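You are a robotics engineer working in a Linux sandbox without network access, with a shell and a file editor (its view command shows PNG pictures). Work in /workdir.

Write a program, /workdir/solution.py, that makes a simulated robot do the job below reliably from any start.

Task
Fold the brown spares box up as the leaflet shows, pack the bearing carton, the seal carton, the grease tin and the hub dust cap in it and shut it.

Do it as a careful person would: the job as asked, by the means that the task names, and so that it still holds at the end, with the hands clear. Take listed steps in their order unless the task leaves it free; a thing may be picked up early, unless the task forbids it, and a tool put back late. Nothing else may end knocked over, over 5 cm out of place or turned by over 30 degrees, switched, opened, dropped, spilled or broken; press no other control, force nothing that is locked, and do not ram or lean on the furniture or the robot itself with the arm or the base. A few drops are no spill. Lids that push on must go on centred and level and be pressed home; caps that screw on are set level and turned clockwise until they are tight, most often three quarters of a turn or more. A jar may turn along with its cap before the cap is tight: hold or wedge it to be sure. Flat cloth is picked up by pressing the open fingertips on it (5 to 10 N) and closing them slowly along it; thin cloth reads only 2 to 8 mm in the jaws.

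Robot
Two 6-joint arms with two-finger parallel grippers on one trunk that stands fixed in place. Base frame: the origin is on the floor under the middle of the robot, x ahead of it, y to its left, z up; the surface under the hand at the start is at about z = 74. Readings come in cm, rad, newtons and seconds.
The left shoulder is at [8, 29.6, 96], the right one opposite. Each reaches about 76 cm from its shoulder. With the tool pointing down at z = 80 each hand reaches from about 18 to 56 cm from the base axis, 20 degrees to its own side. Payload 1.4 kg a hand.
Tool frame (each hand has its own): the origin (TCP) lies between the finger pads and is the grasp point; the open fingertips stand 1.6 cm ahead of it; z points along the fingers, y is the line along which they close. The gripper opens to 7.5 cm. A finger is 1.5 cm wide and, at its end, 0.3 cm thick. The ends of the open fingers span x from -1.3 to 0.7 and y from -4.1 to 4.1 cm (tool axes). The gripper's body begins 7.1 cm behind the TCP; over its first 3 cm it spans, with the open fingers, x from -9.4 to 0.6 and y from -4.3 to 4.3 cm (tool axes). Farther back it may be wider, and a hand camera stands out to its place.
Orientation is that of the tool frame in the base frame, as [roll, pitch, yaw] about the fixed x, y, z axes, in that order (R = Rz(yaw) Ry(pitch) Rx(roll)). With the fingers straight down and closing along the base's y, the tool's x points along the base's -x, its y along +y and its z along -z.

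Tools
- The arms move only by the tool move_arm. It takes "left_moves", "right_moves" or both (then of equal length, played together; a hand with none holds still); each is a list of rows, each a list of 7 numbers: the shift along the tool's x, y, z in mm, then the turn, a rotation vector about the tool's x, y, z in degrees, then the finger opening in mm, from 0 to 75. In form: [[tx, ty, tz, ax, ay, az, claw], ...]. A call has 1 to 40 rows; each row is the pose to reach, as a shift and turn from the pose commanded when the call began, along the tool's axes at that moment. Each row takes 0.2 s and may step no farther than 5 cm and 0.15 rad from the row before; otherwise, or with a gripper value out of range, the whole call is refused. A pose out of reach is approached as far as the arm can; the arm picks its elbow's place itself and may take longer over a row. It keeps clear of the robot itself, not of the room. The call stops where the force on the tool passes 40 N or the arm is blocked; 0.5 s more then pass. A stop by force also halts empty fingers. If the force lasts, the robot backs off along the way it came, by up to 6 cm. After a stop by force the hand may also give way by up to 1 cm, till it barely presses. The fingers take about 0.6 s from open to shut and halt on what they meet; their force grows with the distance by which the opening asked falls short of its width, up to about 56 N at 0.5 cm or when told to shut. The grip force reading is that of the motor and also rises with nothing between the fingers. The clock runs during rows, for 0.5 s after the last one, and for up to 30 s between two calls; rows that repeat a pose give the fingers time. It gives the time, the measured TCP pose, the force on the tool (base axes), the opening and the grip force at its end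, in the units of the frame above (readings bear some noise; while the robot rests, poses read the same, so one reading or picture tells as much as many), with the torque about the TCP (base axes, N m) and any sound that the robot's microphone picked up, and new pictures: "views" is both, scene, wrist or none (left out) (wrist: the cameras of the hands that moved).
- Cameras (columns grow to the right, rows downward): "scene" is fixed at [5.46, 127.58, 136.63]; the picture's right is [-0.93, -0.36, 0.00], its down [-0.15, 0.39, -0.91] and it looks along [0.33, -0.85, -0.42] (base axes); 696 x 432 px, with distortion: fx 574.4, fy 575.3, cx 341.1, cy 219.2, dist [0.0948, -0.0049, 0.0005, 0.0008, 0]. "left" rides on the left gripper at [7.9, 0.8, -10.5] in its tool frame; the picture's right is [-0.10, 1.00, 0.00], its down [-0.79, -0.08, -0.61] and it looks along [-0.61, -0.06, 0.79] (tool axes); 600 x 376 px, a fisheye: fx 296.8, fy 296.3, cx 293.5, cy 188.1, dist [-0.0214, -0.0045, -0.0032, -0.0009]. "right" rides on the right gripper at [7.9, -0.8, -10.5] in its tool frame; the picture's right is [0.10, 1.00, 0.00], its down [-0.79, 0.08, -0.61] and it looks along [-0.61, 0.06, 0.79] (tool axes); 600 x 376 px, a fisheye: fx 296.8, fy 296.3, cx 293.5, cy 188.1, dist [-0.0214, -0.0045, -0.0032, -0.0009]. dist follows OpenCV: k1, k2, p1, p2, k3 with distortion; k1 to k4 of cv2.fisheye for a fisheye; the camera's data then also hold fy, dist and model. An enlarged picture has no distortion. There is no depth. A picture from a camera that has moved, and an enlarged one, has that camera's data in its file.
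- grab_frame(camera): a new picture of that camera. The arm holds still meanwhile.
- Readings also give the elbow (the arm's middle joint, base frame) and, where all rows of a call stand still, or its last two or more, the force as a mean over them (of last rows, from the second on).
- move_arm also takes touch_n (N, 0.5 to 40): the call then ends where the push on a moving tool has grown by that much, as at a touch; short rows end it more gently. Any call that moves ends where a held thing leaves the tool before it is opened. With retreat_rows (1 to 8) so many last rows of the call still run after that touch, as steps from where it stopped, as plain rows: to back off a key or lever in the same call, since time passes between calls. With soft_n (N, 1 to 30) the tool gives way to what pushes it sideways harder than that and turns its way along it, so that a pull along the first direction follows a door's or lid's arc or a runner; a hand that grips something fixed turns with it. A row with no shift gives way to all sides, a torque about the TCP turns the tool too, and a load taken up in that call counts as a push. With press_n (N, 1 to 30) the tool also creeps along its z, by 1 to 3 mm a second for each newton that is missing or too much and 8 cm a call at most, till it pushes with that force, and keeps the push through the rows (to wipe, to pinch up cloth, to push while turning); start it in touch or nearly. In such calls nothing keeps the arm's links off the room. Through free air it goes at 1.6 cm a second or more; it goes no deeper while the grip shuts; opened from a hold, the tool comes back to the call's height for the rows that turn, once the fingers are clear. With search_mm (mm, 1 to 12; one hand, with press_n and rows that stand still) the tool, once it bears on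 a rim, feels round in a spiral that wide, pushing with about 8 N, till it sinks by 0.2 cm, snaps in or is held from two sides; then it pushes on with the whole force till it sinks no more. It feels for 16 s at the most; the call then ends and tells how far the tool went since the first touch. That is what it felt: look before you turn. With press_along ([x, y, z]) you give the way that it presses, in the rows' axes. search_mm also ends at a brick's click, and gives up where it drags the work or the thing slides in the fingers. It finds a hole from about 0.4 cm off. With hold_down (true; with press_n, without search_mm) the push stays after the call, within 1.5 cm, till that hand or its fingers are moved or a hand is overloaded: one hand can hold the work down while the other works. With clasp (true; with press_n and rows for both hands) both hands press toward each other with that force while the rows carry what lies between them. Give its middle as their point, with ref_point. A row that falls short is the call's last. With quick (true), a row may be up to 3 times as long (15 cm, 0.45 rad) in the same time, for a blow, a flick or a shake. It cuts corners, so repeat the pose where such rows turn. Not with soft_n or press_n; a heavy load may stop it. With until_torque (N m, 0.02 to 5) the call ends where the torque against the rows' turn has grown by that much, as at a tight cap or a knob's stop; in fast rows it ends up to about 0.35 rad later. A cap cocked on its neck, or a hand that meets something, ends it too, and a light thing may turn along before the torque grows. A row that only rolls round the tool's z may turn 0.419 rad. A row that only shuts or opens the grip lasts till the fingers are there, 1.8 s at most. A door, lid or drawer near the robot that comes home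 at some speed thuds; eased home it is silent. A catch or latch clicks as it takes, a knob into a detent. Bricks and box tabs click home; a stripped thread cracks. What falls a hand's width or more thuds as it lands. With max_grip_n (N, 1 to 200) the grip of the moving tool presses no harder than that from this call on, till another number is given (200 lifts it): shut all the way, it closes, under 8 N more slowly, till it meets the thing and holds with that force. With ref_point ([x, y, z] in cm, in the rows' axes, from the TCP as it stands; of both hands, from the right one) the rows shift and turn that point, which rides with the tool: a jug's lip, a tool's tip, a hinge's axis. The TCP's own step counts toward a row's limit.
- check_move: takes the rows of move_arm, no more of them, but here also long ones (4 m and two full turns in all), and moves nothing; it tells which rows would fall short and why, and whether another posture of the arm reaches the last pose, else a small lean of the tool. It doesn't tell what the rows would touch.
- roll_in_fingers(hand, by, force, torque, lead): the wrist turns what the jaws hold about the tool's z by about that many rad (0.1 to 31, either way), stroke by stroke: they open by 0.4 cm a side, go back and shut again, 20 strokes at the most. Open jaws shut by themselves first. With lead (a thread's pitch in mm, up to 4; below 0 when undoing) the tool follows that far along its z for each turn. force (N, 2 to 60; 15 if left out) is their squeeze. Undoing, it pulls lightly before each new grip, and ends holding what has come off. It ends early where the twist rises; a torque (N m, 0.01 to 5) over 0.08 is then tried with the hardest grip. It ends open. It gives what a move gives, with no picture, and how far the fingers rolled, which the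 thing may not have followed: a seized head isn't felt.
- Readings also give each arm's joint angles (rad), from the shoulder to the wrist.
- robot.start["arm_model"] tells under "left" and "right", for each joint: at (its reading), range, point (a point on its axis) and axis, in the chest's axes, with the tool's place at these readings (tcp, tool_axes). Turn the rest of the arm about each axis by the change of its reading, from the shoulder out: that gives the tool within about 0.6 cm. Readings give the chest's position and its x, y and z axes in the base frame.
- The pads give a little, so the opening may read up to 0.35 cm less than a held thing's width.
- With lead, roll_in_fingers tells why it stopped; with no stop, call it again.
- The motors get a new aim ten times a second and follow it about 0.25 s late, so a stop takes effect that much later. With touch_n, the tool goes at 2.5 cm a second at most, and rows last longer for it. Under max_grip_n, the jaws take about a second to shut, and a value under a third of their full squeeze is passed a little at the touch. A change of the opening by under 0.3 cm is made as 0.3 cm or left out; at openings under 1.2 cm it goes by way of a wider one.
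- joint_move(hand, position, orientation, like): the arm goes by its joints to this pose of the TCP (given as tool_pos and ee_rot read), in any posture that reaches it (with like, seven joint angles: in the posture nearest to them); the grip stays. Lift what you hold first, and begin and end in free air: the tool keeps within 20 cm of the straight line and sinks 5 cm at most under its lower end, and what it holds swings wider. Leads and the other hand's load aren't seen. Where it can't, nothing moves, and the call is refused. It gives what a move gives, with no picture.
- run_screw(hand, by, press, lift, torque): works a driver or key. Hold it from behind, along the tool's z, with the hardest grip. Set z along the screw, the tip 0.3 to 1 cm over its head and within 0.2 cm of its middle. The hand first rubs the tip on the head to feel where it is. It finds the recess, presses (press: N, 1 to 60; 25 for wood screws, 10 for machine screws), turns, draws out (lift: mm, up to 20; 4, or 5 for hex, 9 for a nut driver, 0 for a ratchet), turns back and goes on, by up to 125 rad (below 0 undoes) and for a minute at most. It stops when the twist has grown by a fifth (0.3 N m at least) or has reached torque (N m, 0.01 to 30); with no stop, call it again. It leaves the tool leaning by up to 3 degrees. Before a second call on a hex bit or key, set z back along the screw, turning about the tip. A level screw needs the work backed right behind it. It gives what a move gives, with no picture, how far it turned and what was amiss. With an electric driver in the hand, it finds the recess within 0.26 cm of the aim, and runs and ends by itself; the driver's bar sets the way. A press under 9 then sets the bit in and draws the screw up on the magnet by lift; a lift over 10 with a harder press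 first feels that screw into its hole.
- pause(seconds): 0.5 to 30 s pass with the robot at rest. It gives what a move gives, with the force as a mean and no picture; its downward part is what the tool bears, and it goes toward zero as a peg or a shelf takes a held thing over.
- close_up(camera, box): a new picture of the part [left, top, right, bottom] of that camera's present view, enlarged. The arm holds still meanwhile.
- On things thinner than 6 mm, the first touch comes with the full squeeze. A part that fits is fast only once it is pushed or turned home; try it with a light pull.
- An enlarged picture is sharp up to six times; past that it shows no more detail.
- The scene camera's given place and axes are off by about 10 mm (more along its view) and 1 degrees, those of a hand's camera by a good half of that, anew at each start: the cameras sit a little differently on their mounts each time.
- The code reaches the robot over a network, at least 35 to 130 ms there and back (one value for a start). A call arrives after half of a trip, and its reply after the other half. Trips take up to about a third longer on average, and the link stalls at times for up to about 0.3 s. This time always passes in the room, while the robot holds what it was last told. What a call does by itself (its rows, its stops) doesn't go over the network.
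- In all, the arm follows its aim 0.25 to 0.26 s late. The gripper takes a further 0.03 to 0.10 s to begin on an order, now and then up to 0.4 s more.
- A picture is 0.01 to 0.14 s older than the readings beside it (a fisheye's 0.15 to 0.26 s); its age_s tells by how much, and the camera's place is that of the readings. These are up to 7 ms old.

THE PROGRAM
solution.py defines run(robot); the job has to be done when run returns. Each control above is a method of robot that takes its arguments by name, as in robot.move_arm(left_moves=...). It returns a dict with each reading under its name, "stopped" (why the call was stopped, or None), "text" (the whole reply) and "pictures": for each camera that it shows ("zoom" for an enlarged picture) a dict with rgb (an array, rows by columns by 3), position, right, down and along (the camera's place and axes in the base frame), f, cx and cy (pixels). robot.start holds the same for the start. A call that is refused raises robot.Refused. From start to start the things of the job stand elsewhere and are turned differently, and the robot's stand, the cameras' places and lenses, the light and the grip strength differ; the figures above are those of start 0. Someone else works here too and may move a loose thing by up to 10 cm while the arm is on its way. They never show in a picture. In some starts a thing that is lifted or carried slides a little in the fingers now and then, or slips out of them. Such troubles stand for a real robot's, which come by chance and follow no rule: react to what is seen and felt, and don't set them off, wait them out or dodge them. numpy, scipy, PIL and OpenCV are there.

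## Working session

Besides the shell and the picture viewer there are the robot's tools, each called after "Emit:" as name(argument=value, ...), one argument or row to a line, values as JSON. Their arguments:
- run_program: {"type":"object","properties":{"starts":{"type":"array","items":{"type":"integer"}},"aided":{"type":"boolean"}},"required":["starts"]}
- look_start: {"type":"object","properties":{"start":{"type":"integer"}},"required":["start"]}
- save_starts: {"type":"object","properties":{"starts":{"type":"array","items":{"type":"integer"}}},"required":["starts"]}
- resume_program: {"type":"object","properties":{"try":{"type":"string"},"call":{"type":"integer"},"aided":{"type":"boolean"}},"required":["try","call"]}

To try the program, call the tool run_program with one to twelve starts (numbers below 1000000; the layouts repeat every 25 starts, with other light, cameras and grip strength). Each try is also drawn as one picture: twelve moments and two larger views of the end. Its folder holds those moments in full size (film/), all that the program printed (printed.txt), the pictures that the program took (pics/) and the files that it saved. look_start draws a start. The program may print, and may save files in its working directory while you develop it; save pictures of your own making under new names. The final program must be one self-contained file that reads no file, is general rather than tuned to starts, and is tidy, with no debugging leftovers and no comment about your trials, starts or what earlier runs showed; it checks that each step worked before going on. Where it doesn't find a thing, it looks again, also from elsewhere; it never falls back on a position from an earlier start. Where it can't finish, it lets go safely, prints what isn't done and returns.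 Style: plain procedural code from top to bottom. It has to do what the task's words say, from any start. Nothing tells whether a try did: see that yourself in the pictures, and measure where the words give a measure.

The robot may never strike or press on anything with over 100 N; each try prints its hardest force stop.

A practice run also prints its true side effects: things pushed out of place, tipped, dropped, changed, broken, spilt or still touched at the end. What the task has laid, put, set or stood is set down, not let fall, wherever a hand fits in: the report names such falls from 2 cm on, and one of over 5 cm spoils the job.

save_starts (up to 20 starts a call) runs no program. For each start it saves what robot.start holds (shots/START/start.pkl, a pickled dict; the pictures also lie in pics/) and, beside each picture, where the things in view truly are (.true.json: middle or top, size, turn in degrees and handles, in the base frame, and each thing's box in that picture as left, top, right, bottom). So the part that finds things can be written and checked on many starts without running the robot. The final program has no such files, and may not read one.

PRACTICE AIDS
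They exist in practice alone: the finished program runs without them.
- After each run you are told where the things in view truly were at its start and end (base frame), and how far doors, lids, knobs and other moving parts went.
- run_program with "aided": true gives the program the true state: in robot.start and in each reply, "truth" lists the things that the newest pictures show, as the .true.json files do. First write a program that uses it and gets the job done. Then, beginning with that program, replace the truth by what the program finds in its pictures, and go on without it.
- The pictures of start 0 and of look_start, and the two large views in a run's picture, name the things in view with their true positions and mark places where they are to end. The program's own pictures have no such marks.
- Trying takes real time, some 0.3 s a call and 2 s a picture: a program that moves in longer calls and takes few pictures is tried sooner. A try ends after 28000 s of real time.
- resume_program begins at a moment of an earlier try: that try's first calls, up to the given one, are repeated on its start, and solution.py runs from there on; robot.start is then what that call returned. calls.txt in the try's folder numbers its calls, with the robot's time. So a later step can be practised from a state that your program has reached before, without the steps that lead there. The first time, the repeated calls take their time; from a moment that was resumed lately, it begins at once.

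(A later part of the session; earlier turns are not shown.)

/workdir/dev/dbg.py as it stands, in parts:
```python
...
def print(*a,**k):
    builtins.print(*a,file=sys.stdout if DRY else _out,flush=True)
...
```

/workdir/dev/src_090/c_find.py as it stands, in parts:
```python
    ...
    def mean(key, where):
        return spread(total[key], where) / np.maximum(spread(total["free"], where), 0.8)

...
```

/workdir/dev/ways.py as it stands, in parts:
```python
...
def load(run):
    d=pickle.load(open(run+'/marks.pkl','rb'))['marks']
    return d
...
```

```bash
cd /workdir && sed -n 260,330p src/d_fold.py; head -5 runs/091_start10004/calls.txt | cut -c1-300; for s in 10004 10013 10015 10022; do echo == $s; grep -n -i "stop" runs/091_start$s/calls.txt | cut -c1-200 | head; cat runs/091_start$s/printed.txt | cut -c1-200; done
```

```text
    way = best_way(name, spots, [BOX["place"]], (0, 15, -15, 30))
    hand, inward = way["hand"], -from_box(way["out"])
    grip_and_bend(name, way, most)
    tool = face_grip(name, way, most)
    go({hand: [(tool, 0, 6 * inward - 15 * Z), (tool, 0, 7 * inward - force * Z)]}, speed=5, rest=25, may_stop=True)
    tell("hard", hand)  # dev
    go({hand: [(tool, 0, -6 * Z)]})
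    *path, tool = [face_grip(name, way, angle) for angle in np.linspace(most, last, 6)[1:]]
    go({hand: [*path, tool, (tool, 0, 0 * Z), (tool, 35), tool, backed(tool, 4)]})
    BOX["angles"].update({other: -17 for other, panel in PANELS.items() if panel["parent"] == name}, **{name: most - 62})


# ---------------------------------------------------------------- the ears

def ear_grip(name, angle, flip):
    """Pose that holds an ear by its faces from above, the camera toward the ear's end (flip 1) or its crease (-1)."""
    panel = PANELS[name]
    frame = panel_frames({**BOX["angles"], name: angle, panel["parent"]: 87})[name]
    up = PANELS[panel["parent"]]["out"]
    at = carry(frame, panel["crease"] + (3.8 + 0.5 * flip) * panel["out"] + 0.8 * up)
    return aim_at(at, frame[:3, :3] @ -up, flip * frame[:3, :3] @ panel["out"])


def turn_ear(name, hand):
    """Roll an ear inward and keep it there a while, so that it springs back only as far as its wall's place."""
    most = 162 if "back" in name else 152
    begin, dots, best = BOX["angles"][name], box_dots(), (0, 0)
    for flip in (1, -1):
        for angle in np.linspace(begin, most, 60):
            if room(hand, ear_grip(name, angle, flip), dots) < -1.2:
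                break
            best = max(best, (angle, flip))
    most, flip = best
    print("  ear", name, hand, flip, round(most))  # dev
    if most < 125:
        raise Failed(f"the {name} is out of reach")
    tool = ear_grip(name, begin, flip)
    swing(hand, raised(tool, 4.5), 32)
    go({hand: [backed(tool, 2.5), tool, (tool, 0)]}, speed=6, rest=2, max_grip_n=200)
    expect_card(hand)
    go({hand: [ear_grip(name, angle, flip) for angle in np.linspace(begin, most, 16)[1:]]}, speed=9, rest=25)
    tell("ear", hand)  # dev
    BOX["angles"][name] = most - 65
    *path, tool = [ear_grip(name, angle, flip) for angle in np.linspace(most, most - 63, 7)[1:]]
    go({hand: [*path, tool, (tool, 24), tool, backed(tool, 5)]}, speed=9)


def turn_ears(names, hand):
    """Turn ears in with one hand while the other holds the end of the box that is on its own side."""
    holder = OTHER[hand]
    at = np.array([0, -11 if holder == BOX["hands"][0] else 29, 0.3])
    to_rest(hand)
    hold_down(holder, at, 10, slant(-at[1] * Y, 20), carry(inverse(box_frame()), [6, 30 * SIDE[holder], TABLE]) - at, check=True)
    for name in names:
        turn_ear(name, hand)
    let_go(holder)


# ---------------------------------------------------------------- the front wall

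LATCHED = {"front wall": 90, "wall top": 84, "inner wall": 96, "near front ear": 90, "far front ear": 90}


def front_way(shift):
    return dict(hand=BOX["hands"][0], out=-Y, toward=-X, lean=0, shift=shift)


def hold_floor():
    hold_down(BOX["hands"][1], (1.5, 2.8, 0.3), 22, slant(-Y, 25), X)


1 4.0 s move_arm
2 6.9 s move_arm
3 10.7 s move_arm
4 10.8 s grab_frame
5 14.2 s move_arm
== 10004
Trying the near side wall again: a move was cut short: stopped in row 6 (left hand): the force on the tool passed its limit at 40 N (the readings are from after the stop); the commanded pose is now th
The box is folded, packed and shut.
== 10013
Trying the near side wall again: a move was cut short: stopped in row 6 (left hand): the force on the tool passed its limit at 40 N (the readings are from after the stop); the commanded pose is now th
The box is folded, packed and shut.
== 10015
Trying the far side wall again: a move was cut short: stopped in row 6 (right hand): the force on the tool passed its limit at 40 N (the readings are from after the stop); the commanded pose is now th
Trying the far lid wing again: a move was cut short: out of reach.
The box is folded, packed and shut.
== 10022
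Trying the grease tin again: the grease tin slipped out of the fingers.
Trying the near side wall again: a move was cut short: stopped in row 13 (right hand): the force on the tool passed its limit at 40 N (the readings are from after the stop); the commanded pose is now 
Trying the near side wall again: a move was cut short: stopped in row 5 (right hand): the force on the tool passed its limit at 40 N (the readings are from after the stop); the commanded pose is now t
The box is folded, packed and shut.
```

```bash
cd /workdir && sed -n 150,330p src/a_arm.py
```

```text
def bearing(hand, point):
    return np.degrees(np.arctan2(point[1] - 30 * SIDE[hand], point[0] - 6))


def span(hand, point):
    return np.hypot(point[0] - 6, point[1] - 30 * SIDE[hand])


def gravity_load(tool, axes):
    wrist = carry(tool, [-4.4, 0, -16.63])
    masses = [((axes[1][0] + axes[2][0]) / 2, 1.4, 2), ((axes[2][0] + axes[3][0]) / 2, 1.0, 3),
              ((axes[3][0] + wrist) / 2, 0.45, 4), (wrist + 5 * tool[:3, 2], 1.0, 6)]
    return np.array([sum(0.0981 * mass * ((at[0] - point[0]) * axis[1] - (at[1] - point[1]) * axis[0])
                         for at, mass, link in masses if link > j) for j, (point, axis) in enumerate(axes)])


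def leverage(hand, q, point):
    """Joint torques (N m) for each newton along the base axes at a point of the tool."""
    tool, axes = chain(hand, q)
    return np.array([np.cross(axis, carry(tool, point) - at) for at, axis in axes]) / 100


def give(hand, q, point, push):
    """How far the joints (rad) and the tool (cm) give way when a point of the tool pushes with a force."""
    bend = leverage(hand, q, point) @ push / STIFFNESS
    return bend, gap(chain(hand, q)[0], chain(hand, q + bend)[0])[0]


def true_tool(hand, q, lean, errors=None):
    """Where the tool really is at joint readings q, the joints having last moved the way of lean."""
    e = ARM[hand]["errors"] if errors is None else errors
    foot, wrist = pose([6, 30 * SIDE[hand], 92]), pose([-4.4, 0, -12])
    bent = q + e[6:12] + (e[18:24] - 0.002) * lean + e[24:30] * gravity_load(*chain(hand, q))
    return foot @ nudge(e[:6]) @ inverse(foot) @ chain(hand, bent)[0] @ wrist @ nudge(e[12:18]) @ inverse(wrist)


def solve(hand, target):
    """Joint readings at which the real tool is at the target."""
    ideal = target @ ARM[hand]["warp"]
    for _ in range(3):
        q = joint_angles(hand, ideal)
        ARM[hand]["warp"] = inverse(true_tool(hand, q, 0)) @ chain(hand, q)[0]
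        ideal = target @ ARM[hand]["warp"]
    return joint_angles(hand, ideal)


def read_tool(hand):
    reading = STATE["reading"]
    return pose(reading[hand + "_tool_pos"], Rotation.from_euler("xyz", reading[hand + "_ee_rot"]).as_matrix())


def read_joints(hand):
    return joint_angles(hand, read_tool(hand))


def read_lean(hand):
    return np.tanh((joint_angles(hand, ARM[hand]["command"]) - read_joints(hand)) / 0.006)


def tool_now(hand):
    return true_tool(hand, read_joints(hand), read_lean(hand))


def opening(hand):
    return STATE["reading"][hand + "_opening"]


# ---------------------------------------------------------------- motion

def call(name, **arguments):
    try:
        reply = getattr(STATE["robot"], name)(**arguments)
    except STATE["robot"].Refused as refusal:
        raise Failed(f"{name} was refused: {refusal}")
    if "time_s" in reply:
        STATE["reading"] = reply
    STATE["clicks"] += sum(line.count("click") for line in re.findall(r"heard:.*", reply["text"]))
    return reply


def start_arms(robot):
    STATE.update(robot=robot, reading=robot.start, clicks=0)
    for hand in HANDS:
        ARM[hand] = dict(errors=np.zeros(30), warp=np.eye(4), command=read_tool(hand), aim=read_tool(hand),
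                         q=read_joints(hand), lean=np.zeros(6), grip=10 * min(opening(hand), 7.5),
                         push=np.zeros(3), touch=1.6 * Z, load=np.zeros((0, 4)),
                         friction=np.array([0.005, 0.016, 0.012, 0.011, 0.009, 0.009]), lost=False, stops=0)


def play(tracks, may_stop=False, **options):
    """Run joint tracks {hand: [(q, grip, push), ...]}, one row per entry, leading each joint by its friction and load."""
    length = max(len(track) for track in tracks.values())
    rows = {}
    for hand, track in tracks.items():
        arm, rows[hand] = ARM[hand], []
        for q, grip, push in track + track[-1:] * (length - len(track)):
            arm["lean"] = np.clip(arm["lean"] + (q - arm["q"]) / 0.002, -1, 1)
            arm["q"], arm["grip"], arm["push"] = q, grip, push
            led = q + (arm["friction"] + 0.002 - arm["errors"][18:24]) * arm["lean"]
            if push.any():
                bend, trail = give(hand, q, arm["touch"], push)
                led = led + bend * min(1, MOST_TRAIL / trail)
            rows[hand].append((chain(hand, np.clip(led, *JOINT_RANGE.T))[0], grip))
        arm["row"] = rows[hand][-1]
    done = 0
    while done < length:
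        for hand in HANDS:  # a stop also ends the push of the hand that holds the work down
            if hand not in rows and ARM[hand]["push"].any() and gap(ARM[hand]["command"], ARM[hand]["row"][0])[0] > 0.1:
                rows[hand] = [ARM[hand]["row"]] * length
        steps, reached, at = {hand: [] for hand in rows}, [], {hand: ARM[hand]["command"] for hand in rows}
        for i in range(done, length):
            parts = int(max(max(np.divide(gap(at[hand], rows[hand][i][0]), (4.8, 0.145))) for hand in rows)) + 1
            reached += [i] * (parts - 1) + [i + 1]
            for hand in rows:
                goal, grip = rows[hand][i]
                steps[hand] += [(blend(at[hand], goal, (k + 1) / parts), grip) for k in range(parts)]
                at[hand] = goal
        moves = {}
        for hand in steps:
            shifts = [(inverse(ARM[hand]["command"]) @ goal, grip) for goal, grip in steps[hand][:40]]
            moves[hand + "_moves"] = [[*map(float, 10 * shift[:3, 3]), *map(float, np.degrees(turn_vector(shift[:3, :3]))),
                                       float(grip)] for shift, grip in shifts]
            ARM[hand]["command"] = steps[hand][:40][-1][0]
        reply = call("move_arm", views="none", **moves, **options)
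        done, stop = reached[:40][-1], reply["stopped"] or ""
        if stop or "out of reach" in reply["text"]:
            print("cut short:", stop or reply["text"][:300])  # dev
            for hand in HANDS if stop else steps:
                ARM[hand].update(command=read_tool(hand), lost=True)
            row = re.search(r"row (\d+)", stop)
            if "held thing left" in stop and row:
                done = reached[min(int(row[1]), len(reached)) - 1]
                continue
            for hand in tracks:
                ARM[hand]["stops"] += np.linalg.norm(ARM[hand]["push"]) > 20 and "force" in stop
                ARM[hand].update(aim=tool_now(hand), q=read_joints(hand), push=np.zeros(3))
            if may_stop:
                return
            raise Failed("a move was cut short: " + (stop or "out of reach"))


def find_command(hand):
    """After a stop the commanded pose is known only roughly: set it anew, in free air."""
    if ARM[hand]["lost"]:
        command = ARM[hand]["command"]
        call("joint_move", hand=hand, position=command[:3, 3].tolist(),
             orientation=Rotation.from_matrix(command[:3, :3]).as_euler("xyz").tolist())
        ARM[hand]["lost"] = False


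def go(paths, speed=8.0, rest=0, **options):
    """Follow straight lines through {hand: [pose or (pose, grip, push), ...]} at speed cm/s, the hands in step."""
    tracks = {hand: [] for hand in paths}
    now = {hand: (ARM[hand]["aim"], ARM[hand]["grip"], ARM[hand]["push"]) for hand in paths}
    for i in range(max(map(len, paths.values()))):
        goals = {}
        for hand, path in paths.items():
            goal = path[min(i, len(path) - 1)]
            goal = goal if isinstance(goal, tuple) else (goal,)
            goals[hand] = goal + now[hand][len(goal):]
        lengths = [max(*np.multiply(gap(now[hand][0], goal), (1, 14)), abs(grip - now[hand][1]) / 20,
                       np.linalg.norm(push - now[hand][2]) / 8) for hand, (goal, grip, push) in goals.items()]
        count = max(1, int(np.ceil(max(lengths) / (0.2 * speed) - 1e-6)))
        for hand, (goal, grip, push) in goals.items():
            for share in np.arange(1, count + 1) / count:
                q = solve(hand, blend(now[hand][0], goal, share))
                if slack(q) < -0.12:
                    raise Failed(f"the {hand} hand is at the end of its reach")
                tracks[hand].append((q, now[hand][1] + share * (grip - now[hand][1]), now[hand][2] + share * (push - now[hand][2])))
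        now = goals
    for hand in paths:
        ARM[hand]["aim"] = now[hand][0]
    play({hand: track + track[-1:] * rest for hand, track in tracks.items()}, **options)


def finger_balls(width):
    """Balls (x, y, z, radius) that hold the fingers at an opening, in the tool frame."""
    one = np.array([(0, 0.3, 0.9, 0.8), (-0.3, 0.5, -1.2, 1), (-2.3, 0.4, -0.9, 0.8), (-0.5, 0.9, -3.5, 1.3),
                    (-4.4, 0.5, -2.9, 1.1), (-0.8, 1.1, -5.7, 1.5), (-4.4, 1.1, -5.5, 1.6), (-8, 1, -5.2, 1.5)])
    one[:, 1] += width / 2
```

```bash
cd /workdir && cat dev/pinches.py; cat dev/dbg.py | head -120; cat dev/build.sh; ls runs | sed 's/_start.*//' | uniq -c | tail -35 | tr '\n' ' '; ls runs/*/log.pkl | tail -50 | tr '\n' ' '
```

```text
import pickle,glob,sys,numpy as np
for run in sorted(glob.glob(sys.argv[1])):
    L=pickle.load(open(run+'/log.pkl','rb'))['log']
    for i,e in enumerate(L):
        a=e['args']
        if a.get('max_grip_n')==20 and e['name']=='move_arm':
            h='left' if 'left_moves' in a else 'right'
            g=a[h+'_moves'][-1][6]
            if g<20: continue
            s=''
            for f in L[i:i+12]:
                if f['name']!='move_arm': continue
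                if abs(f['args'].get(h+'_moves',[[0]*7])[-1][6]-g)>0.01: break
                s+=f" {f['r'][h+'_opening']-g/10:.2f}/{f['r'][h+'_finger_force']:.0f}"+('*' if f['r']['stopped'] else '')
            before={}; after={}
            for f in L[:i]:
                for x in f['r'].get('truth') or []:
                    if 'now' in x: before[x['name']]=x['now']
            k=0
            for f in L[i+4:i+24]:
                if f['name']=='grab_frame' and f['args']['camera']!='scene':
                    k+=1
                    for x in f['r'].get('truth') or []:
                        if 'now' in x: after[x['name']]=x['now']
                    if k==2: break
            ch=' '.join(f"{n[17:]} {before.get(n,0):.0f}>{v:.0f}" for n,v in after.items() if abs(v-before.get(n,0))>6 and 'ear' not in n)
            print(run[5:].replace('_start','/'),e['n'],h[0],f'{g:.0f}',s,'|',ch)

# ---- development hooks
import pickle, time, os, sys, builtins, json, traceback, glob
DRY=os.environ.get('DRY')
LOG=[]; MARKS={}; SKIP=[]; TRUE={}; SEEN=[]
_out=open('out.txt','w')
def print(*a,**k):
    builtins.print(*a,file=sys.stdout if DRY else _out,flush=True)
def _copy(x): return pickle.loads(pickle.dumps(x))
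class _Packed:
    def __init__(s,a,kind): s.b=cv2.imencode(kind,a,[cv2.IMWRITE_JPEG_QUALITY,96,cv2.IMWRITE_JPEG_SAMPLING_FACTOR,cv2.IMWRITE_JPEG_SAMPLING_FACTOR_444] if kind=='.jpg' else [])[1]
    def __reduce__(s): return eval,("__import__('cv2').imdecode(b,-1)",{'b':s.b})
def _light(r):
    if not r.get('pictures'): return r
    return dict(r,pictures={k:dict(p,rgb=_Packed(p['rgb'],'.jpg')) for k,p in r['pictures'].items()})
_call=call
def call(name,**a):
    STATE['n']=STATE.get('n',0)+1
    r=_call(name,**a)
    for l in r.get('text','').splitlines():
        if 'heard' in l: print('  ~',STATE['n'],l[:120])
    for x in r.get('truth') or []: TRUE[x['name']]=dict(x,n=STATE['n'])
    LOG.append(dict(n=STATE['n'],name=name,args=a,r=_light(r),aim={h:ARM[h]['aim'] for h in HANDS},cmd={h:ARM[h]['command'] for h in HANDS},tool={h:tool_now(h) for h in HANDS},cams={c:camera_now(c) for c in ('scene',)+HANDS} if 'mount' in ARM['right'] else None,box=_copy(BOX)))
    return r
def _state():
    s={k:v for k,v in STATE.items() if k!='robot'}; s['reading']={k:v for k,v in s['reading'].items() if k!='pictures'}
    return _copy(dict(ARM={h:{k:v for k,v in ARM[h].items() if k!='unwarp'} for h in HANDS},BOX=BOX,PARTS=PARTS,STATE=s))
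def mark(name):
    STATE['stage']=name; MARKS[STATE.get('n',0)]=_state()
def restore(robot,run,n):
    d=pickle.load(open(glob.glob(f'/workdir/runs/{run}*')[0]+'/marks.pkl','rb')); m=d['marks'][n]
    ARM.update(m['ARM']); BOX.update(m['BOX']); STATE.update(m['STATE']); PARTS.update(m['PARTS']); STATE['robot']=robot
    if not isinstance(BOX.get('pinched'),dict): BOX['pinched']={k:int(k in BOX.get('pinched',())) for k in PANELS}
    robot.start['pictures']=d['pictures']; SKIP[:]=[STATE['stage']]; MARKS.update({k:v for k,v in d['marks'].items() if k<=n})
def save():
    pickle.dump(dict(marks=MARKS,pictures=STATE['robot'].start['pictures']),open('marks.pkl','wb'))
    pickle.dump(dict(log=LOG,seen=SEEN,start=STATE['robot'].start,**_state()),open('log.pkl','wb'))
SHORT={'near front ear':'nFe','far front ear':'fFe','near back ear':'nBe','far back ear':'fBe','near side':'nS','far side':'fS','front wall':'F','wall top':'top','inner wall':'inn','back wall':'B','lid':'lid','lid flap':'flap','far lid wing':'fW','near lid wing':'nW'}
def true_name(name):
    a,b=('right','left')[::BOX['mirror']]
    return 'brown spares box '+name.replace('near',a).replace('far',b)
def true_box(age=12):
    t=TRUE.get('brown spares box'); n=STATE['n']
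    place=np.array([*t['centre'][:2],t['yaw']]) if t and n-t['n']<age else None
    return place,{k:TRUE[true_name(k)]['now'] for k in SHORT if true_name(k) in TRUE and n-TRUE[true_name(k)]['n']<age}
def truth_line(age=1):
    place,ang=true_box(age); t=TRUE.get('brown spares box')
    return (f"box {place[0]},{place[1]},{place[2]:.0f} "+(f"tilt {t['tilt']} " if t['tilt'] else '') if place is not None else '')+' '.join(f'{SHORT[k]}={v:.0f}' for k,v in ang.items() if abs(v)>3 and abs(v-BOX['angles'][k])>3)
def gauge():
    if 'gauge' not in STATE:
        t=true_box(999)[0]
        STATE['gauge']=np.eye(4) if t is None else on_table(*BOX['place'])@inverse(on_table(*t))
        print('gauge',np.round(BOX['place']-t,1) if t is not None else None)
    return STATE['gauge']
def gauged(p):
    F=gauge()@on_table(*p); return np.array([F[0,3],F[1,3],np.degrees(np.arctan2(F[1,0],F[0,0]))])
def _pack(v): return dict({k:x for k,x in v.items() if k!='signs'},rgb=_Packed(v['rgb'],'.jpg'),free=_Packed(v['free'],'.png'))
def judge(views,names,place,angles,share):
    t,ang=true_box(); t=None if t is None else gauged(t)
    SEEN.append(dict(kind='box',n=STATE['n'],views=[_pack(v) for v in views],names=names,before=_copy(BOX),parts=_copy(PARTS),place=place,angles=angles,true=(t,ang)))
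    e='' if t is None else 'err %.1f,%.1f,%.1f'%(*(place-t)[:2],wrap(place[2]-t[2]))
    print(f"[{STATE['n']}] t{STATE['reading']['time_s']:.0f} {STATE.get('stage')}: {place[0]:.1f},{place[1]:.1f},{wrap(place[2]):.0f} {e} sh {share:.2f}",' '.join(f"{SHORT[k]}={angles[k]:.0f}({ang.get(k,np.nan):.0f})" for k in SHORT if k in names or abs(angles[k]-ang.get(k,angles[k]))>7))
def judge_part(name,view,place,score,quality):
    t=TRUE.get(name); t=gauged([*t['centre'][:2],t['yaw']]) if t and t['n']==STATE['n'] else None
    SEEN.append(dict(kind='part',n=STATE['n'],views=[_pack(view)],name=name,before=_copy(BOX),parts=_copy(PARTS),place=place,true=t))
    e='' if t is None else 'err %.1f,%.1f,%.0f'%(*(place-t)[:2],(place[2]-t[2]+45)%90-45 if PARTS[name]['square'] else 0)
    print(f"[{STATE['n']}] {name} {place[0]:.1f},{place[1]:.1f} {e} score {score:.2f} q {quality:.2f}")
def show(name,w):
    print('  way',name,*([w['hand'],w['toward'].astype(int).tolist()[:2],w['lean'],w['shift']] if 'hand' in w else []),round(w['margin'],1))
def tell(label='',who=HANDS,cam='scene'):
    if not STATE.get('verbose',VERBOSE): return
    r=call('grab_frame',camera=cam); R=STATE['reading']
    F=inverse(box_frame())
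    def one(h):
        q=read_joints(h); tau=STIFFNESS*(joint_angles(h,ARM[h]['command'])-q); w=np.array([1/.5,1/1.4,1/.9,1/.12,1/.09,1/.09])
        force=np.linalg.lstsq(leverage(h,q,ARM[h]['touch'])*w[:,None],tau*w,rcond=None)[0]
        T=F@tool_now(h)
        g=lambda v,n:' '.join(f'{x:.{n}f}' for x in v)
        return f"{h[0]} tip({g(carry(T,ARM[h]['touch']),1)}) F({g(F[:3,:3]@force,0)}) o{R[h+'_opening']}"
    print(f"    ({STATE['n']}) {label}: {truth_line()} |",*[one(h) for h in HANDS if h in who and tool_now(h)[2,3]<92])
    return r
VERBOSE=True
def peek(hand,at,r=2.0):
    return enlarge(hand,carry(box_frame(),[np.add(at,[a,b,c]) for a in(-r,r) for b in(-r,r) for c in (-r/2,r/2)]))
if DRY:
    sys.path.insert(0,'/workdir/dev')
    import coll
    def audit(tracks):
        n=max(map(len,tracks.values())); worst={}
        def note(k,v):
            if v<worst.get(k[0],(1e9,))[0]: worst[k[0]]=(round(float(v),2),k[1])
        for i in range(0,n):
            c={}
            for h in HANDS:
                q,g=(tracks[h][min(i,len(tracks[h])-1)][:2] if h in tracks else (ARM[h]['q'],ARM[h]['grip']))
                c[h]=a=coll.capsules(globals(),h,q,g/10)
                if h in tracks:
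                    m=np.minimum(q-JOINT_RANGE[:,0],JOINT_RANGE[:,1]-q); note(('slack',f'{h[0]} J{m.argmin()+1} row{i}/{n}'),m.min())
                    d=coll.platform(a); note(('body',f'{h[0]} {coll.NAMES[a[3][d.argmin()]]} row{i}/{n}'),d.min())
                    w=true_tool(h,q,0)@inverse(chain(h,q)[0]); d=np.minimum(carry(w,a[0])[:,2],carry(w,a[1])[:,2])-a[2]-TABLE; d[a[3]==0]=99
                    note(('table',f'{h[0]} {coll.NAMES[a[3][d.argmin()]]} row{i}/{n}'),d.min())
            d=coll.arm_arm(c['left'],c['right']); a,b=np.unravel_index(d.argmin(),d.shape)
            note(('arms',f"{coll.NAMES[c['left'][3][a]]}-{coll.NAMES[c['right'][3][b]]} row{i}/{n}"),d.min())
        bad={k:v for k,v in worst.items() if v[0]<dict(slack=0.015,body=1.5,table=0.2,arms=1.5)[k]}
        if bad:
            f=sys._getframe(1); where=[]
            while f:
                if f.f_code.co_name not in('play','go','swing','<module>','audit') and 'solution' in f.f_code.co_filename: where.append(f'{f.f_code.co_name}:{f.f_lineno}')
                f=f.f_back
            print('  ! '+' '.join(where[:2]),bad)
    _play=play
    def play(tracks,**o):
        audit(tracks); return _play(tracks,**o)
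    def call(name,**a):
        R=dict(STATE['reading'],stopped=None,text=''); STATE['n']=STATE.get('n',0)+1
        for h in HANDS:
            T=chain(h,ARM[h]['q'])[0]
            R.update({h+'_tool_pos':T[:3,3],h+'_ee_rot':Rotation.from_matrix(T[:3,:3]).as_euler('xyz'),h+'_opening':ARM[h]['grip']/10,h+'_finger_force':10})
        R['time_s']=R['time_s']+0.6+0.2*len(a.get('left_moves') or a.get('right_moves') or [])
        STATE['clicks']=2
#!/bin/bash
# build.sh ['python lines']  -> solution.py with dev hooks ; build.sh final -> clean
cd /workdir
if [ "$1" = final ]; then cat src/*.py | grep -v "# dev$" > solution.py; else (cat src/*.py dev/dbg.py; if [ -f "$1" ]; then cat "$1"; else echo "$1"; fi) > solution.py; fi
python3 -m py_compile solution.py && cat src/*.py | grep -v "# dev$" > dev/sol.py
      1 054       1 055       1 056       1 057       1 058       3 059       8 060      12 061       8 062       9 063       8 064       1 065       1 066       8 067       8 068       8 072       8 073      12 074      12 075       1 076       1 077       3 078       4 079       4 080      12 081      12 082      12 083       4 084       1 085       1 086      12 087       1 088       1 089      12 090      12 091 runs/063_start23/log.pkl runs/063_start24/log.pkl runs/065_start10/log.pkl runs/066_start10/log.pkl runs/067_start2001/log.pkl runs/067_start2005/log.pkl runs/067_start2006/log.pkl runs/067_start2010/log.pkl runs/067_start2012/log.pkl runs/067_start2019/log.pkl runs/067_start2021/log.pkl runs/067_start2022/log.pkl runs/068_start3002/log.pkl runs/068_start3004/log.pkl runs/068_start3011/log.pkl runs/068_start3013/log.pkl runs/068_start3015/log.pkl runs/068_start3016/log.pkl runs/068_start3019/log.pkl runs/068_start3024/log.pkl runs/072_start2012/log.pkl runs/072_start3002/log.pkl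 runs/072_start3019/log.pkl runs/072_start5034/log.pkl runs/072_start5045/log.pkl runs/072_start5047/log.pkl runs/072_start5048/log.pkl runs/072_start5054/log.pkl runs/073_start2012/log.pkl runs/073_start3019/log.pkl runs/073_start4000/log.pkl runs/073_start4006/log.pkl runs/073_start4012/log.pkl runs/073_start4015/log.pkl runs/073_start4019/log.pkl runs/073_start4022/log.pkl runs/076_start7002/log.pkl runs/079_start1/log.pkl runs/079_start15/log.pkl runs/079_start2/log.pkl runs/079_start20/log.pkl runs/080_start1/log.pkl runs/080_start15/log.pkl runs/080_start2/log.pkl runs/080_start20/log.pkl runs/084_start120520/log.pkl runs/084_start305510/log.pkl runs/084_start8020/log.pkl runs/084_start812345/log.pkl runs/088_start9006/log.pkl 
```

```bash
cd /workdir && cat > dev/pforce.py <<'E'
import pickle,glob,sys,numpy as np
rows=[]
for pat in sys.argv[1:]:
  for run in sorted(glob.glob('/workdir/runs/'+pat)):
    try: L=pickle.load(open(run+'/log.pkl','rb'))['log']
    except Exception: continue
    M=[e for e in L if e['name']=='move_arm']
    for i,e in enumerate(M):
        a=e['args']
        if a.get('max_grip_n')==20:
            h='left' if 'left_moves' in a else 'right'
            g=a[h+'_moves'][-1][6]
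            if g<20: continue
            fs=[np.array(f['r'][h+'_wrist_force']) for f in M[i-2:i+4]]
            st=[bool(f['r']['stopped']) for f in M[i-2:i+4]]
            n=[len(f['args'].get(h+'_moves',[])) for f in M[i-2:i+4]]
            rows.append(dict(run=run[14:],n=e['n'],h=h,g=g,fs=fs,st=st,rows=n,pos=M[i]['r'][h+'_tool_pos'],q=M[i]['r'][h+'_joint angles'],ff=[f['r'][h+'_finger_force'] for f in M[i-2:i+8]]))
pickle.dump(rows,open('/tmp/pforce.pkl','wb'))
print(len(rows))
for g in sorted({round(r['g']) for r in rows}):
    R=[r for r in rows if round(r['g'])==g]
    A=np.array([[np.linalg.norm(f) for f in r['fs']] for r in R])
    print(g,len(R),'mean',A.mean(0).round(1),'sd',A.std(0).round(1),'max',A.max(0).round(1),'stops',np.sum([r['st'] for r in R],0))
for r in rows:
    if any(r['st']) or max(np.linalg.norm(f) for f in r['fs'])>35:
        print(r['run'],r['n'],r['h'][0],round(r['g']),' '.join(f"{np.linalg.norm(f):.0f}{'*' if s else ''}" for f,s in zip(r['fs'],r['st'])),r['rows'],np.round(r['pos']),np.round(r['fs'][1]),np.round(r['fs'][2]))
E
python3 dev/pforce.py '062*' '063*' '067*' '068*' '072*' '073*' '079*' '080*' '084*' '088*' 2>&1 | tail -70
```

```text
315
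38 150 mean [ 2.9 21.4 20.6 24.  24.3 23.4] sd [0.5 2.  1.6 1.  2.6 3. ] max [ 4.8 26.  24.2 26.6 28.9 28.6] stops [0 0 0 0 0 0]
44 52 mean [ 3.  24.6 22.3 23.5 25.3 26.4] sd [0.6 0.9 1.  1.1 1.5 1. ] max [ 4.8 26.8 24.9 26.6 28.3 28.6] stops [0 0 0 0 0 0]
46 113 mean [ 2.8 21.9 20.5 24.2 24.4 23.7] sd [0.5 1.9 2.2 2.2 3.2 4.8] max [ 4.2 25.6 23.6 26.3 27.9 28.3] stops [0 0 1 0 1 3]
062_start10 149 l 46 2 23 23 25 0* 4 [3, 10, 6, 2, 3, 7] [32. -1. 76.] [-1. -0. 23.] [ 2. -5. 22.]
062_start16 137 r 46 3 25 2* 3 4 6 [3, 10, 6, 7, 5, 14] [32.  1. 76.] [-0. -0. 25.] [-0.  1.  2.]
063_start13 180 l 46 3 19 19 24 25 4* [3, 10, 6, 2, 3, 6] [47. 13. 76.] [ 1.  1. 19.] [ 4.  0. 19.]
063_start20 197 r 46 3 20 21 24 24 3* [3, 10, 6, 2, 3, 6] [ 48. -13.  75.] [ 2.  1. 20.] [ 6.  2. 20.]
068_start3004 157 l 46 4 21 19 25 25 2* [3, 10, 6, 2, 3, 6] [47. 12. 75.] [ 5. -2. 20.] [ 1.  1. 19.]
```

```bash
cd /workdir && cat > dev/pforce2.py <<'E'
import pickle,glob,sys,numpy as np
out=[]
for pat in sys.argv[1:]:
  for run in sorted(glob.glob('/workdir/runs/'+pat)):
    try: L=pickle.load(open(run+'/log.pkl','rb'))['log']
    except Exception: continue
    M=[e for e in L if e['name']=='move_arm']
    for i,e in enumerate(M):
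        a=e['args']
        if a.get('max_grip_n')==20:
            h='left' if 'left_moves' in a else 'right'
            g=a[h+'_moves'][-1][6]
            if round(g)!=46: continue
            s=''; stop=''
            for f in M[i:i+10]:
                m=f['args'].get(h+'_moves',[[0]*7])
                if abs(m[-1][6]-g)>0.01: break
                s+=f" {len(m)}:{f['r'][h+'_opening']-g/10:.2f}/{np.linalg.norm(f['r'][h+'_wrist_force']):.0f}/{f['r'][h+'_finger_force']:.0f}"+('*' if f['r']['stopped'] else '')
                if f['r']['stopped']: stop=f['r']['stopped'][:70]; break
            out.append((bool(stop),f"{run[14:].replace('_start','/')} {e['n']} {h[0]} x{e['r'][h+'_tool_pos'][0]:.0f}{s} {stop}"))
for st,s in out:
    if st: print(s)
print()
for st,s in out[20::3]:
    if not st: print(s)
E
python3 dev/pforce2.py '062*' '063*' '067*' '068*' '072*' '073*' '079*' '080*' '084*' '088*' 2>&1 | tail -70
```

```text
062/10 149 l x32 6:1.50/23/18 2:1.48/25/18 3:1.02/0/0* stopped in row 3 (left hand): the force on the tool passed its limit a
062/12 233 r x48 6:1.50/20/16 2:1.46/23/17 3:1.42/23/16 6:0.58/22/10 7:0.33/23/16 7:0.17/17/14 9:-0.06/1/4* stopped in row 9 (right hand): the held thing left the tool; the comma
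062/16 137 r x32 6:1.75/2/0* stopped in row 5 (right hand): the force on the tool passed its limit 
062/6 134 l x31 6:1.32/21/19 2:1.32/25/18 3:0.88/23/13 6:0.36/26/17 7:0.32/21/20 7:0.12/18/14 9:-0.08/1/4* stopped in row 9 (left hand): the held thing left the tool; the comman
063/13 180 l x47 6:1.67/19/17 2:1.64/24/16 3:1.58/25/18 6:2.00/4/0* stopped in row 6 (left hand): the force on the tool passed its limit a
063/20 197 r x48 6:1.45/21/18 2:1.42/24/16 3:1.38/24/18 6:1.70/3/0* stopped in row 6 (right hand): the force on the tool passed its limit 
063/23 147 r x35 6:1.52/23/16 2:1.52/24/17 3:1.45/26/16 6:1.21/27/14 5:0.30/19/18 6:0.27/23/16 7:-0.05/3/5* stopped in row 7 (right hand): the held thing left the tool; the comma
067/2006 134 l x31 6:1.72/21/17 2:1.68/24/20 3:1.64/25/18 6:0.60/25/10 7:0.32/22/21 7:0.24/17/16 9:-0.10/3/0* stopped in row 4 (left hand): the held thing left the tool; the comman
067/2022 198 r x48 6:1.58/20/18 2:1.56/24/17 3:1.50/25/18 6:0.36/24/20 7:0.33/22/20 7:0.17/17/16 9:-0.06/2/4* stopped in row 9 (right hand): the held thing left the tool; the comma
068/3004 121 l x32 6:1.54/21/18 2:1.52/24/17 3:1.47/25/18 6:0.57/26/10 7:0.32/20/18 7:0.25/18/15 9:-0.07/3/0* stopped in row 1 (left hand): the held thing left the tool; the comman
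068/3004 157 l x47 6:1.77/19/17 2:1.75/25/20 3:1.70/25/17 6:0.83/2/0* stopped in row 6 (left hand): the force on the tool passed its limit a
068/3011 200 r x47 6:1.67/21/17 2:1.63/25/17 3:1.56/24/17 6:1.01/22/11 5:0.28/17/18 6:0.28/24/17 7:0.11/17/11 9:0.02/2/7* stopped in row 3 (right hand): the held thing left the tool; the comma
072/5045 165 r x35 6:0.97/19/11 2:0.64/24/19 3:0.50/25/16 6:0.38/27/16 7:0.29/22/16 7:0.15/18/13 9:-0.02/2/5* stopped in row 4 (right hand): the held thing left the tool; the comma
072/5045 201 r x48 6:0.87/19/11 2:0.36/25/19 3:0.36/24/19 6:0.36/25/20 7:0.33/22/19 7:0.15/18/14 9:-0.11/2/2* stopped in row 9 (right hand): the held thing left the tool; the comma
072/5048 155 r x35 6:1.54/23/16 2:1.52/26/15 3:1.47/27/17 6:1.11/28/14 5:0.30/18/16 6:0.28/23/16 7:-0.06/3/5* stopped in row 7 (right hand): the held thing left the tool; the comma
073/2012 203 r x32 6:1.64/20/16 2:1.62/24/17 3:1.53/23/16 6:1.09/26/12 5:0.29/19/17 6:0.29/21/16 7:0.12/16/14 9:-0.06/3/4* stopped in row 4 (right hand): the held thing left the tool; the comma
073/4000 142 r x32 6:1.62/20/16 2:1.59/23/16 3:1.55/23/17 6:1.11/27/11 5:0.31/19/17 6:0.30/21/17 7:0.16/18/12 9:-0.06/7/0* stopped in row 4 (right hand): the held thing left the tool; the comma
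073/4012 259 r x32 6:1.56/22/15 2:1.52/25/16 3:1.46/25/17 6:0.88/25/11 5:0.28/19/17 6:0.28/21/17 7:-0.06/3/5* stopped in row 7 (right hand): the held thing left the tool; the comma
084/120520 193 r x48 6:1.33/20/17 2:1.31/25/16 3:1.27/24/18 6:0.53/22/11 7:0.32/23/20 7:0.18/17/16 9:-0.07/2/4* stopped in row 9 (right hand): the held thing left the tool; the comma
084/8020 169 r x35 6:1.38/22/13 2:1.07/24/19 3:0.86/25/13 6:0.34/27/20 7:0.27/23/17 7:0.12/19/13 9:-0.13/5/0* stopped in row 4 (right hand): the held thing left the tool; the comma
084/8020 205 r x48 6:0.88/21/13 2:0.69/23/19 3:0.67/24/18 6:0.36/25/15 7:0.34/22/20 7:0.15/17/14 9:-0.09/1/4* stopped in row 9 (right hand): the held thing left the tool; the comma

063/13 197 l x47 6:0.98/19/13 2:0.47/23/16 3:0.44/22/19 6:0.38/22/15 7:0.29/23/20 7:0.17/17/13 9:0.14/10/12 
063/17 191 r x35 6:1.28/22/15 2:1.07/24/20 3:1.04/27/17 6:0.40/28/16 7:0.30/24/18 7:0.24/20/16 9:0.16/11/12 
063/18 207 r x48 6:1.82/21/16 2:1.80/24/17 3:1.75/25/18 6:1.20/23/11 5:0.35/17/23 6:0.35/21/18 7:0.23/16/14 9:0.20/9/13 
063/20 214 r x48 6:0.96/17/12 2:0.48/22/19 3:0.44/23/18 6:0.37/22/16 7:0.30/22/20 7:0.23/17/16 9:0.16/9/12 
063/22 175 r x35 6:1.15/23/14 2:0.91/25/20 3:0.81/25/16 6:0.40/28/15 7:0.30/23/18 7:0.19/17/12 9:0.16/12/11 
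063/23 183 r x47 6:1.59/21/16 2:1.59/24/17 3:1.52/25/16 6:1.11/23/12 5:0.30/17/15 6:0.27/23/17 7:0.27/16/17 9:0.19/10/13 
067/2001 137 l x35 6:1.52/21/16 2:1.44/26/18 3:1.41/25/16 6:0.74/27/12 5:0.31/19/16 6:0.28/22/16 7:0.20/19/14 9:0.16/13/12 
067/2005 178 r x32 6:1.71/21/17 2:1.67/23/16 3:1.54/23/16 6:1.24/27/14 5:0.30/17/20 6:0.30/22/18 7:0.23/18/15 9:0.20/12/14 
067/2006 170 l x47 6:1.48/20/18 2:1.44/24/16 3:1.40/24/19 6:0.36/22/16 7:0.32/22/20 7:0.20/17/14 9:0.16/10/10 
067/2012 162 r x32 6:1.93/21/16 2:1.91/24/17 3:1.85/25/16 6:1.49/25/12 5:0.21/18/0 
067/2019 152 r x32 6:1.59/20/17 2:1.55/24/17 3:1.52/25/17 6:0.64/25/11 7:0.33/21/23 7:0.19/17/14 9:0.19/14/14 
067/2021 176 r x32 6:1.46/20/17 2:1.43/24/17 3:1.37/23/18 6:0.53/24/12 7:0.32/21/18 7:0.20/17/14 9:0.17/12/12 
068/3011 141 r x35 6:1.63/22/16 2:1.60/25/16 3:1.56/26/17 6:1.30/25/14 5:0.37/18/9 6:0.28/23/16 7:0.24/19/16 9:0.17/12/12 
068/3013 147 l x34 6:1.49/22/16 2:1.45/24/18 3:1.41/24/16 6:0.46/26/13 7:0.27/21/18 7:0.21/17/15 9:0.15/12/11 
068/3015 190 r x48 6:1.44/21/18 2:1.41/25/17 3:1.37/26/19 6:0.35/25/6 7:0.31/24/19 7:0.24/18/15 9:0.20/9/13 
068/3024 138 r x34 6:1.62/21/16 2:1.56/25/17 3:1.53/26/17 6:1.00/26/12 5:0.27/19/18 6:0.27/23/17 7:0.22/19/15 9:0.19/12/11 
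072/3002 189 r x48 6:0.59/19/11 2:0.53/25/17 3:0.50/25/16 6:0.38/24/15 7:0.32/22/20 7:0.23/16/16 9:0.14/9/11 
072/5047 210 r x48 6:1.61/20/16 2:1.59/25/20 3:1.56/25/17 6:0.08/24/0 
072/5048 201 r x47 6:1.65/21/16 2:1.62/25/16 3:1.56/25/16 6:1.05/23/11 5:0.31/17/16 6:0.30/22/16 7:0.24/17/16 9:0.19/10/14 
072/5054 185 l x47 6:0.91/19/10 2:0.48/25/19 3:0.45/26/18 6:0.38/24/16 7:0.28/21/19 7:0.19/18/8 9:0.19/10/7 
073/2012 240 r x48 6:1.45/20/17 2:1.43/23/16 3:1.38/24/16 6:0.92/22/11 5:0.34/18/16 6:0.34/22/16 7:0.23/16/16 9:0.17/10/11 
073/4006 220 l x47 6:1.67/21/20 2:1.65/25/19 3:1.58/24/16 6:0.35/21/19 7:0.35/22/21 7:0.13/19/14 9:0.13/9/14 
073/4012 295 r x48 6:1.68/21/16 2:1.64/24/16 3:1.58/26/17 6:0.96/21/10 5:0.30/17/16 6:0.28/22/16 7:0.24/18/16 9:0.10/9/9 
073/4019 151 r x32 6:1.52/21/16 2:1.52/24/17 3:1.45/25/17 6:0.33/25/22 7:0.33/21/23 7:0.19/18/15 9:0.16/13/13 
073/4022 210 r x47 6:1.23/21/17 2:1.20/25/20 3:1.15/24/18 6:0.35/25/17 7:0.35/22/16 7:0.20/15/14 9:0.20/10/13 
084/305510 155 l x32 6:1.48/20/18 2:1.48/24/18 3:1.42/25/20 6:0.41/27/8 7:0.33/23/17 7:0.13/16/12 9:0.13/12/12 
```

```bash
cd /workdir && cat src/e_run.py | sed -n 170,323p; grep -h "force on the tool" runs/07[45]*/printed.txt runs/08[1237]*/printed.txt runs/09*/printed.txt | sed 's/: the force.*//; s/a move was cut short: //' | sort | uniq -c | sort -rn
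```

```text
    column = sum(other["hand"] == hand and "packed" in other for other in PARTS.values())
    spot, way = np.array([7 * column - 3.5, -3.8 if in_front else 3.4]), from_box(Y if in_front else -X)
    goal = part_grip(carry(box_frame(), [*spot, 0]), np.degrees(np.arctan2(way[1], way[0])), lean)
    below = [other["height"] for other in PARTS.values() if "packed" in other and np.linalg.norm(other["packed"] - spot) < 5.3]
    carry_part(name, raised(goal, 0.3 + max(below, default=0)), 7.5)
    if not sight_part(name, False):
        find_part(name)
    if not is_inside(part["place"]):
        raise Failed(f"the {name} is not in the box")
    part["packed"] = spot


def move_part(name, step):
    """Do a step with a part; after a mishap find the box and the parts again and start the step anew."""
    for _ in range(5):
        try:
            return step(name)
        except Failed as failure:
            print(f"Trying the {name} again: {failure}.")
            back_off()
            look()
            survey()
    raise Failed(f"the {name} could not be moved")


# ---------------------------------------------------------------- the steps of the leaflet

EARS = ("near back ear", "near front ear", "far front ear", "far back ear")
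LID_ROW = ("back wall", "lid", "lid flap")


def stand_up(name, station):
    """Fold a side wall or a lid wing upright. Like each step below, it does one thing and tells whether all was done already."""
    if BOX["angles"][name] > 82:
        return True
    if not is_at(station):
        slide_to(station)
    elif lift(name):
        crease(name)


def lift_inner_wall():
    """Lift the inner wall's edge while the ears are not yet in the hand's way."""
    if is_at(FOR_FRONT):
        return lift("inner wall")
    slide_to(FOR_FRONT)


def fold_ears():
    names = [name for name in EARS if BOX["angles"][name] < 55]
    if not names:
        return True
    if not is_at(FOR_FRONT):
        slide_to(FOR_FRONT)
    elif names == [EARS[-1]]:
        turn_ears(names, BOX["hands"][1])
    else:
        turn_ears([name for name in names if name != EARS[-1]], BOX["hands"][0])


def fold_front():
    if BOX["angles"]["front wall"] > 82 and BOX["angles"]["wall top"] > 70:
        BOX["angles"].update(LATCHED)
        return True
    if not is_at(FOR_FRONT):
        slide_to(FOR_FRONT)
    elif BOX["angles"]["front wall"] > 25:
        roll_over()
    elif lift("inner wall"):
        raise_front()


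def fold_back():
    if BOX["angles"]["back wall"] + BOX["angles"]["lid"] > 35:
        return True
    if not is_at(FOR_LID):
        slide_to(FOR_LID)
    elif lift("lid flap"):
        raise_lid()


def shut():
    back, lid = BOX["angles"]["back wall"], BOX["angles"]["lid"]
    if back > 80 and back + lid > 175:
        return True
    if back > 70 and back + lid > 162:  # the flap is in, but not yet home
        press_lid()
    elif STATE.pop("lid tried", False):  # a wing may have caught on a side wall that leans in
        for name in SIDES:
            slide_to(FOR_LID, [name])
    elif not is_at(FOR_LID):
        slide_to(FOR_LID)
    else:
        shut_lid()
        STATE["lid tried"] = True


def work(what, panels, step, *arguments):
    """Go on with a step, looking at the box and the panels after each move, until it is seen to be done."""
    for _ in range(12):
        try:
            if step(*arguments):
                return
            look(*panels)
        except Failed as failure:
            print(f"Trying {what} again: {failure}.")
            STATE["out of reach"] = "reach" in str(failure)
            back_off()
            look(*panels)
    raise Failed(f"{what} could not be done")


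def fold_box():
    calibrate()
    survey()
    for name in sorted(PARTS, key=lambda name: -abs(PARTS[name]["place"][1])):
        move_part(name, park)
    look()
    for side in ("near", "far"):
        work(f"the {side} side wall", (f"{side} side", f"{side} front ear", f"{side} back ear"), stand_up, f"{side} side", FOR_SIDES)
    work("lifting the inner wall", ("inner wall",), lift_inner_wall)
    work("the ears", EARS, fold_ears)
    work("the front wall", ("front wall", "inner wall"), fold_front)
    for name in ("far lid wing", "near lid wing"):
        work(f"the {name}", (name,), stand_up, name, FOR_WINGS)
    work("the back wall", LID_ROW, fold_back)


def pack_parts():
    for name in sorted(PARTS, key=lambda name: BOX["hands"].index(PARTS[name]["hand"])):
        move_part(name, pack)


def shut_box():
    look(*LID_ROW)
    work("shutting the lid", LID_ROW, shut)


def run(robot):
    start_arms(robot)
    to_do = {"folding the box": fold_box, "packing the parts": pack_parts, "shutting the box": shut_box}
    try:
        for what in list(to_do):
            to_do[what]()
            del to_do[what]
        print("The box is folded, packed and shut.")
    except Exception as failure:
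        print(f"Not done: {', '.join(to_do)}, because {failure}.")
        back_off()
    for hand in HANDS:
        try:
            to_rest(hand)
        except Failed as failure:
            print(f"The {hand} hand stays where it is: {failure}.")
      3 Trying again: stopped in row 6 (left hand)
      2 Trying the near side wall again: stopped in row 6 (left hand)
      2 Trying the far side wall again: stopped in row 6 (right hand)
      2 Trying again: stopped in row 6 (right hand)
      2 Trying again: stopped in row 1 (left hand)
      1 stopped in row 6 (left hand)
      1 Trying the near side wall again: stopped in row 5 (right hand)
      1 Trying the near side wall again: stopped in row 13 (right hand)
      1 Trying the far side wall again: stopped in row 6 (left hand)
      1 Trying again: stopped in row 3 (right hand)
```

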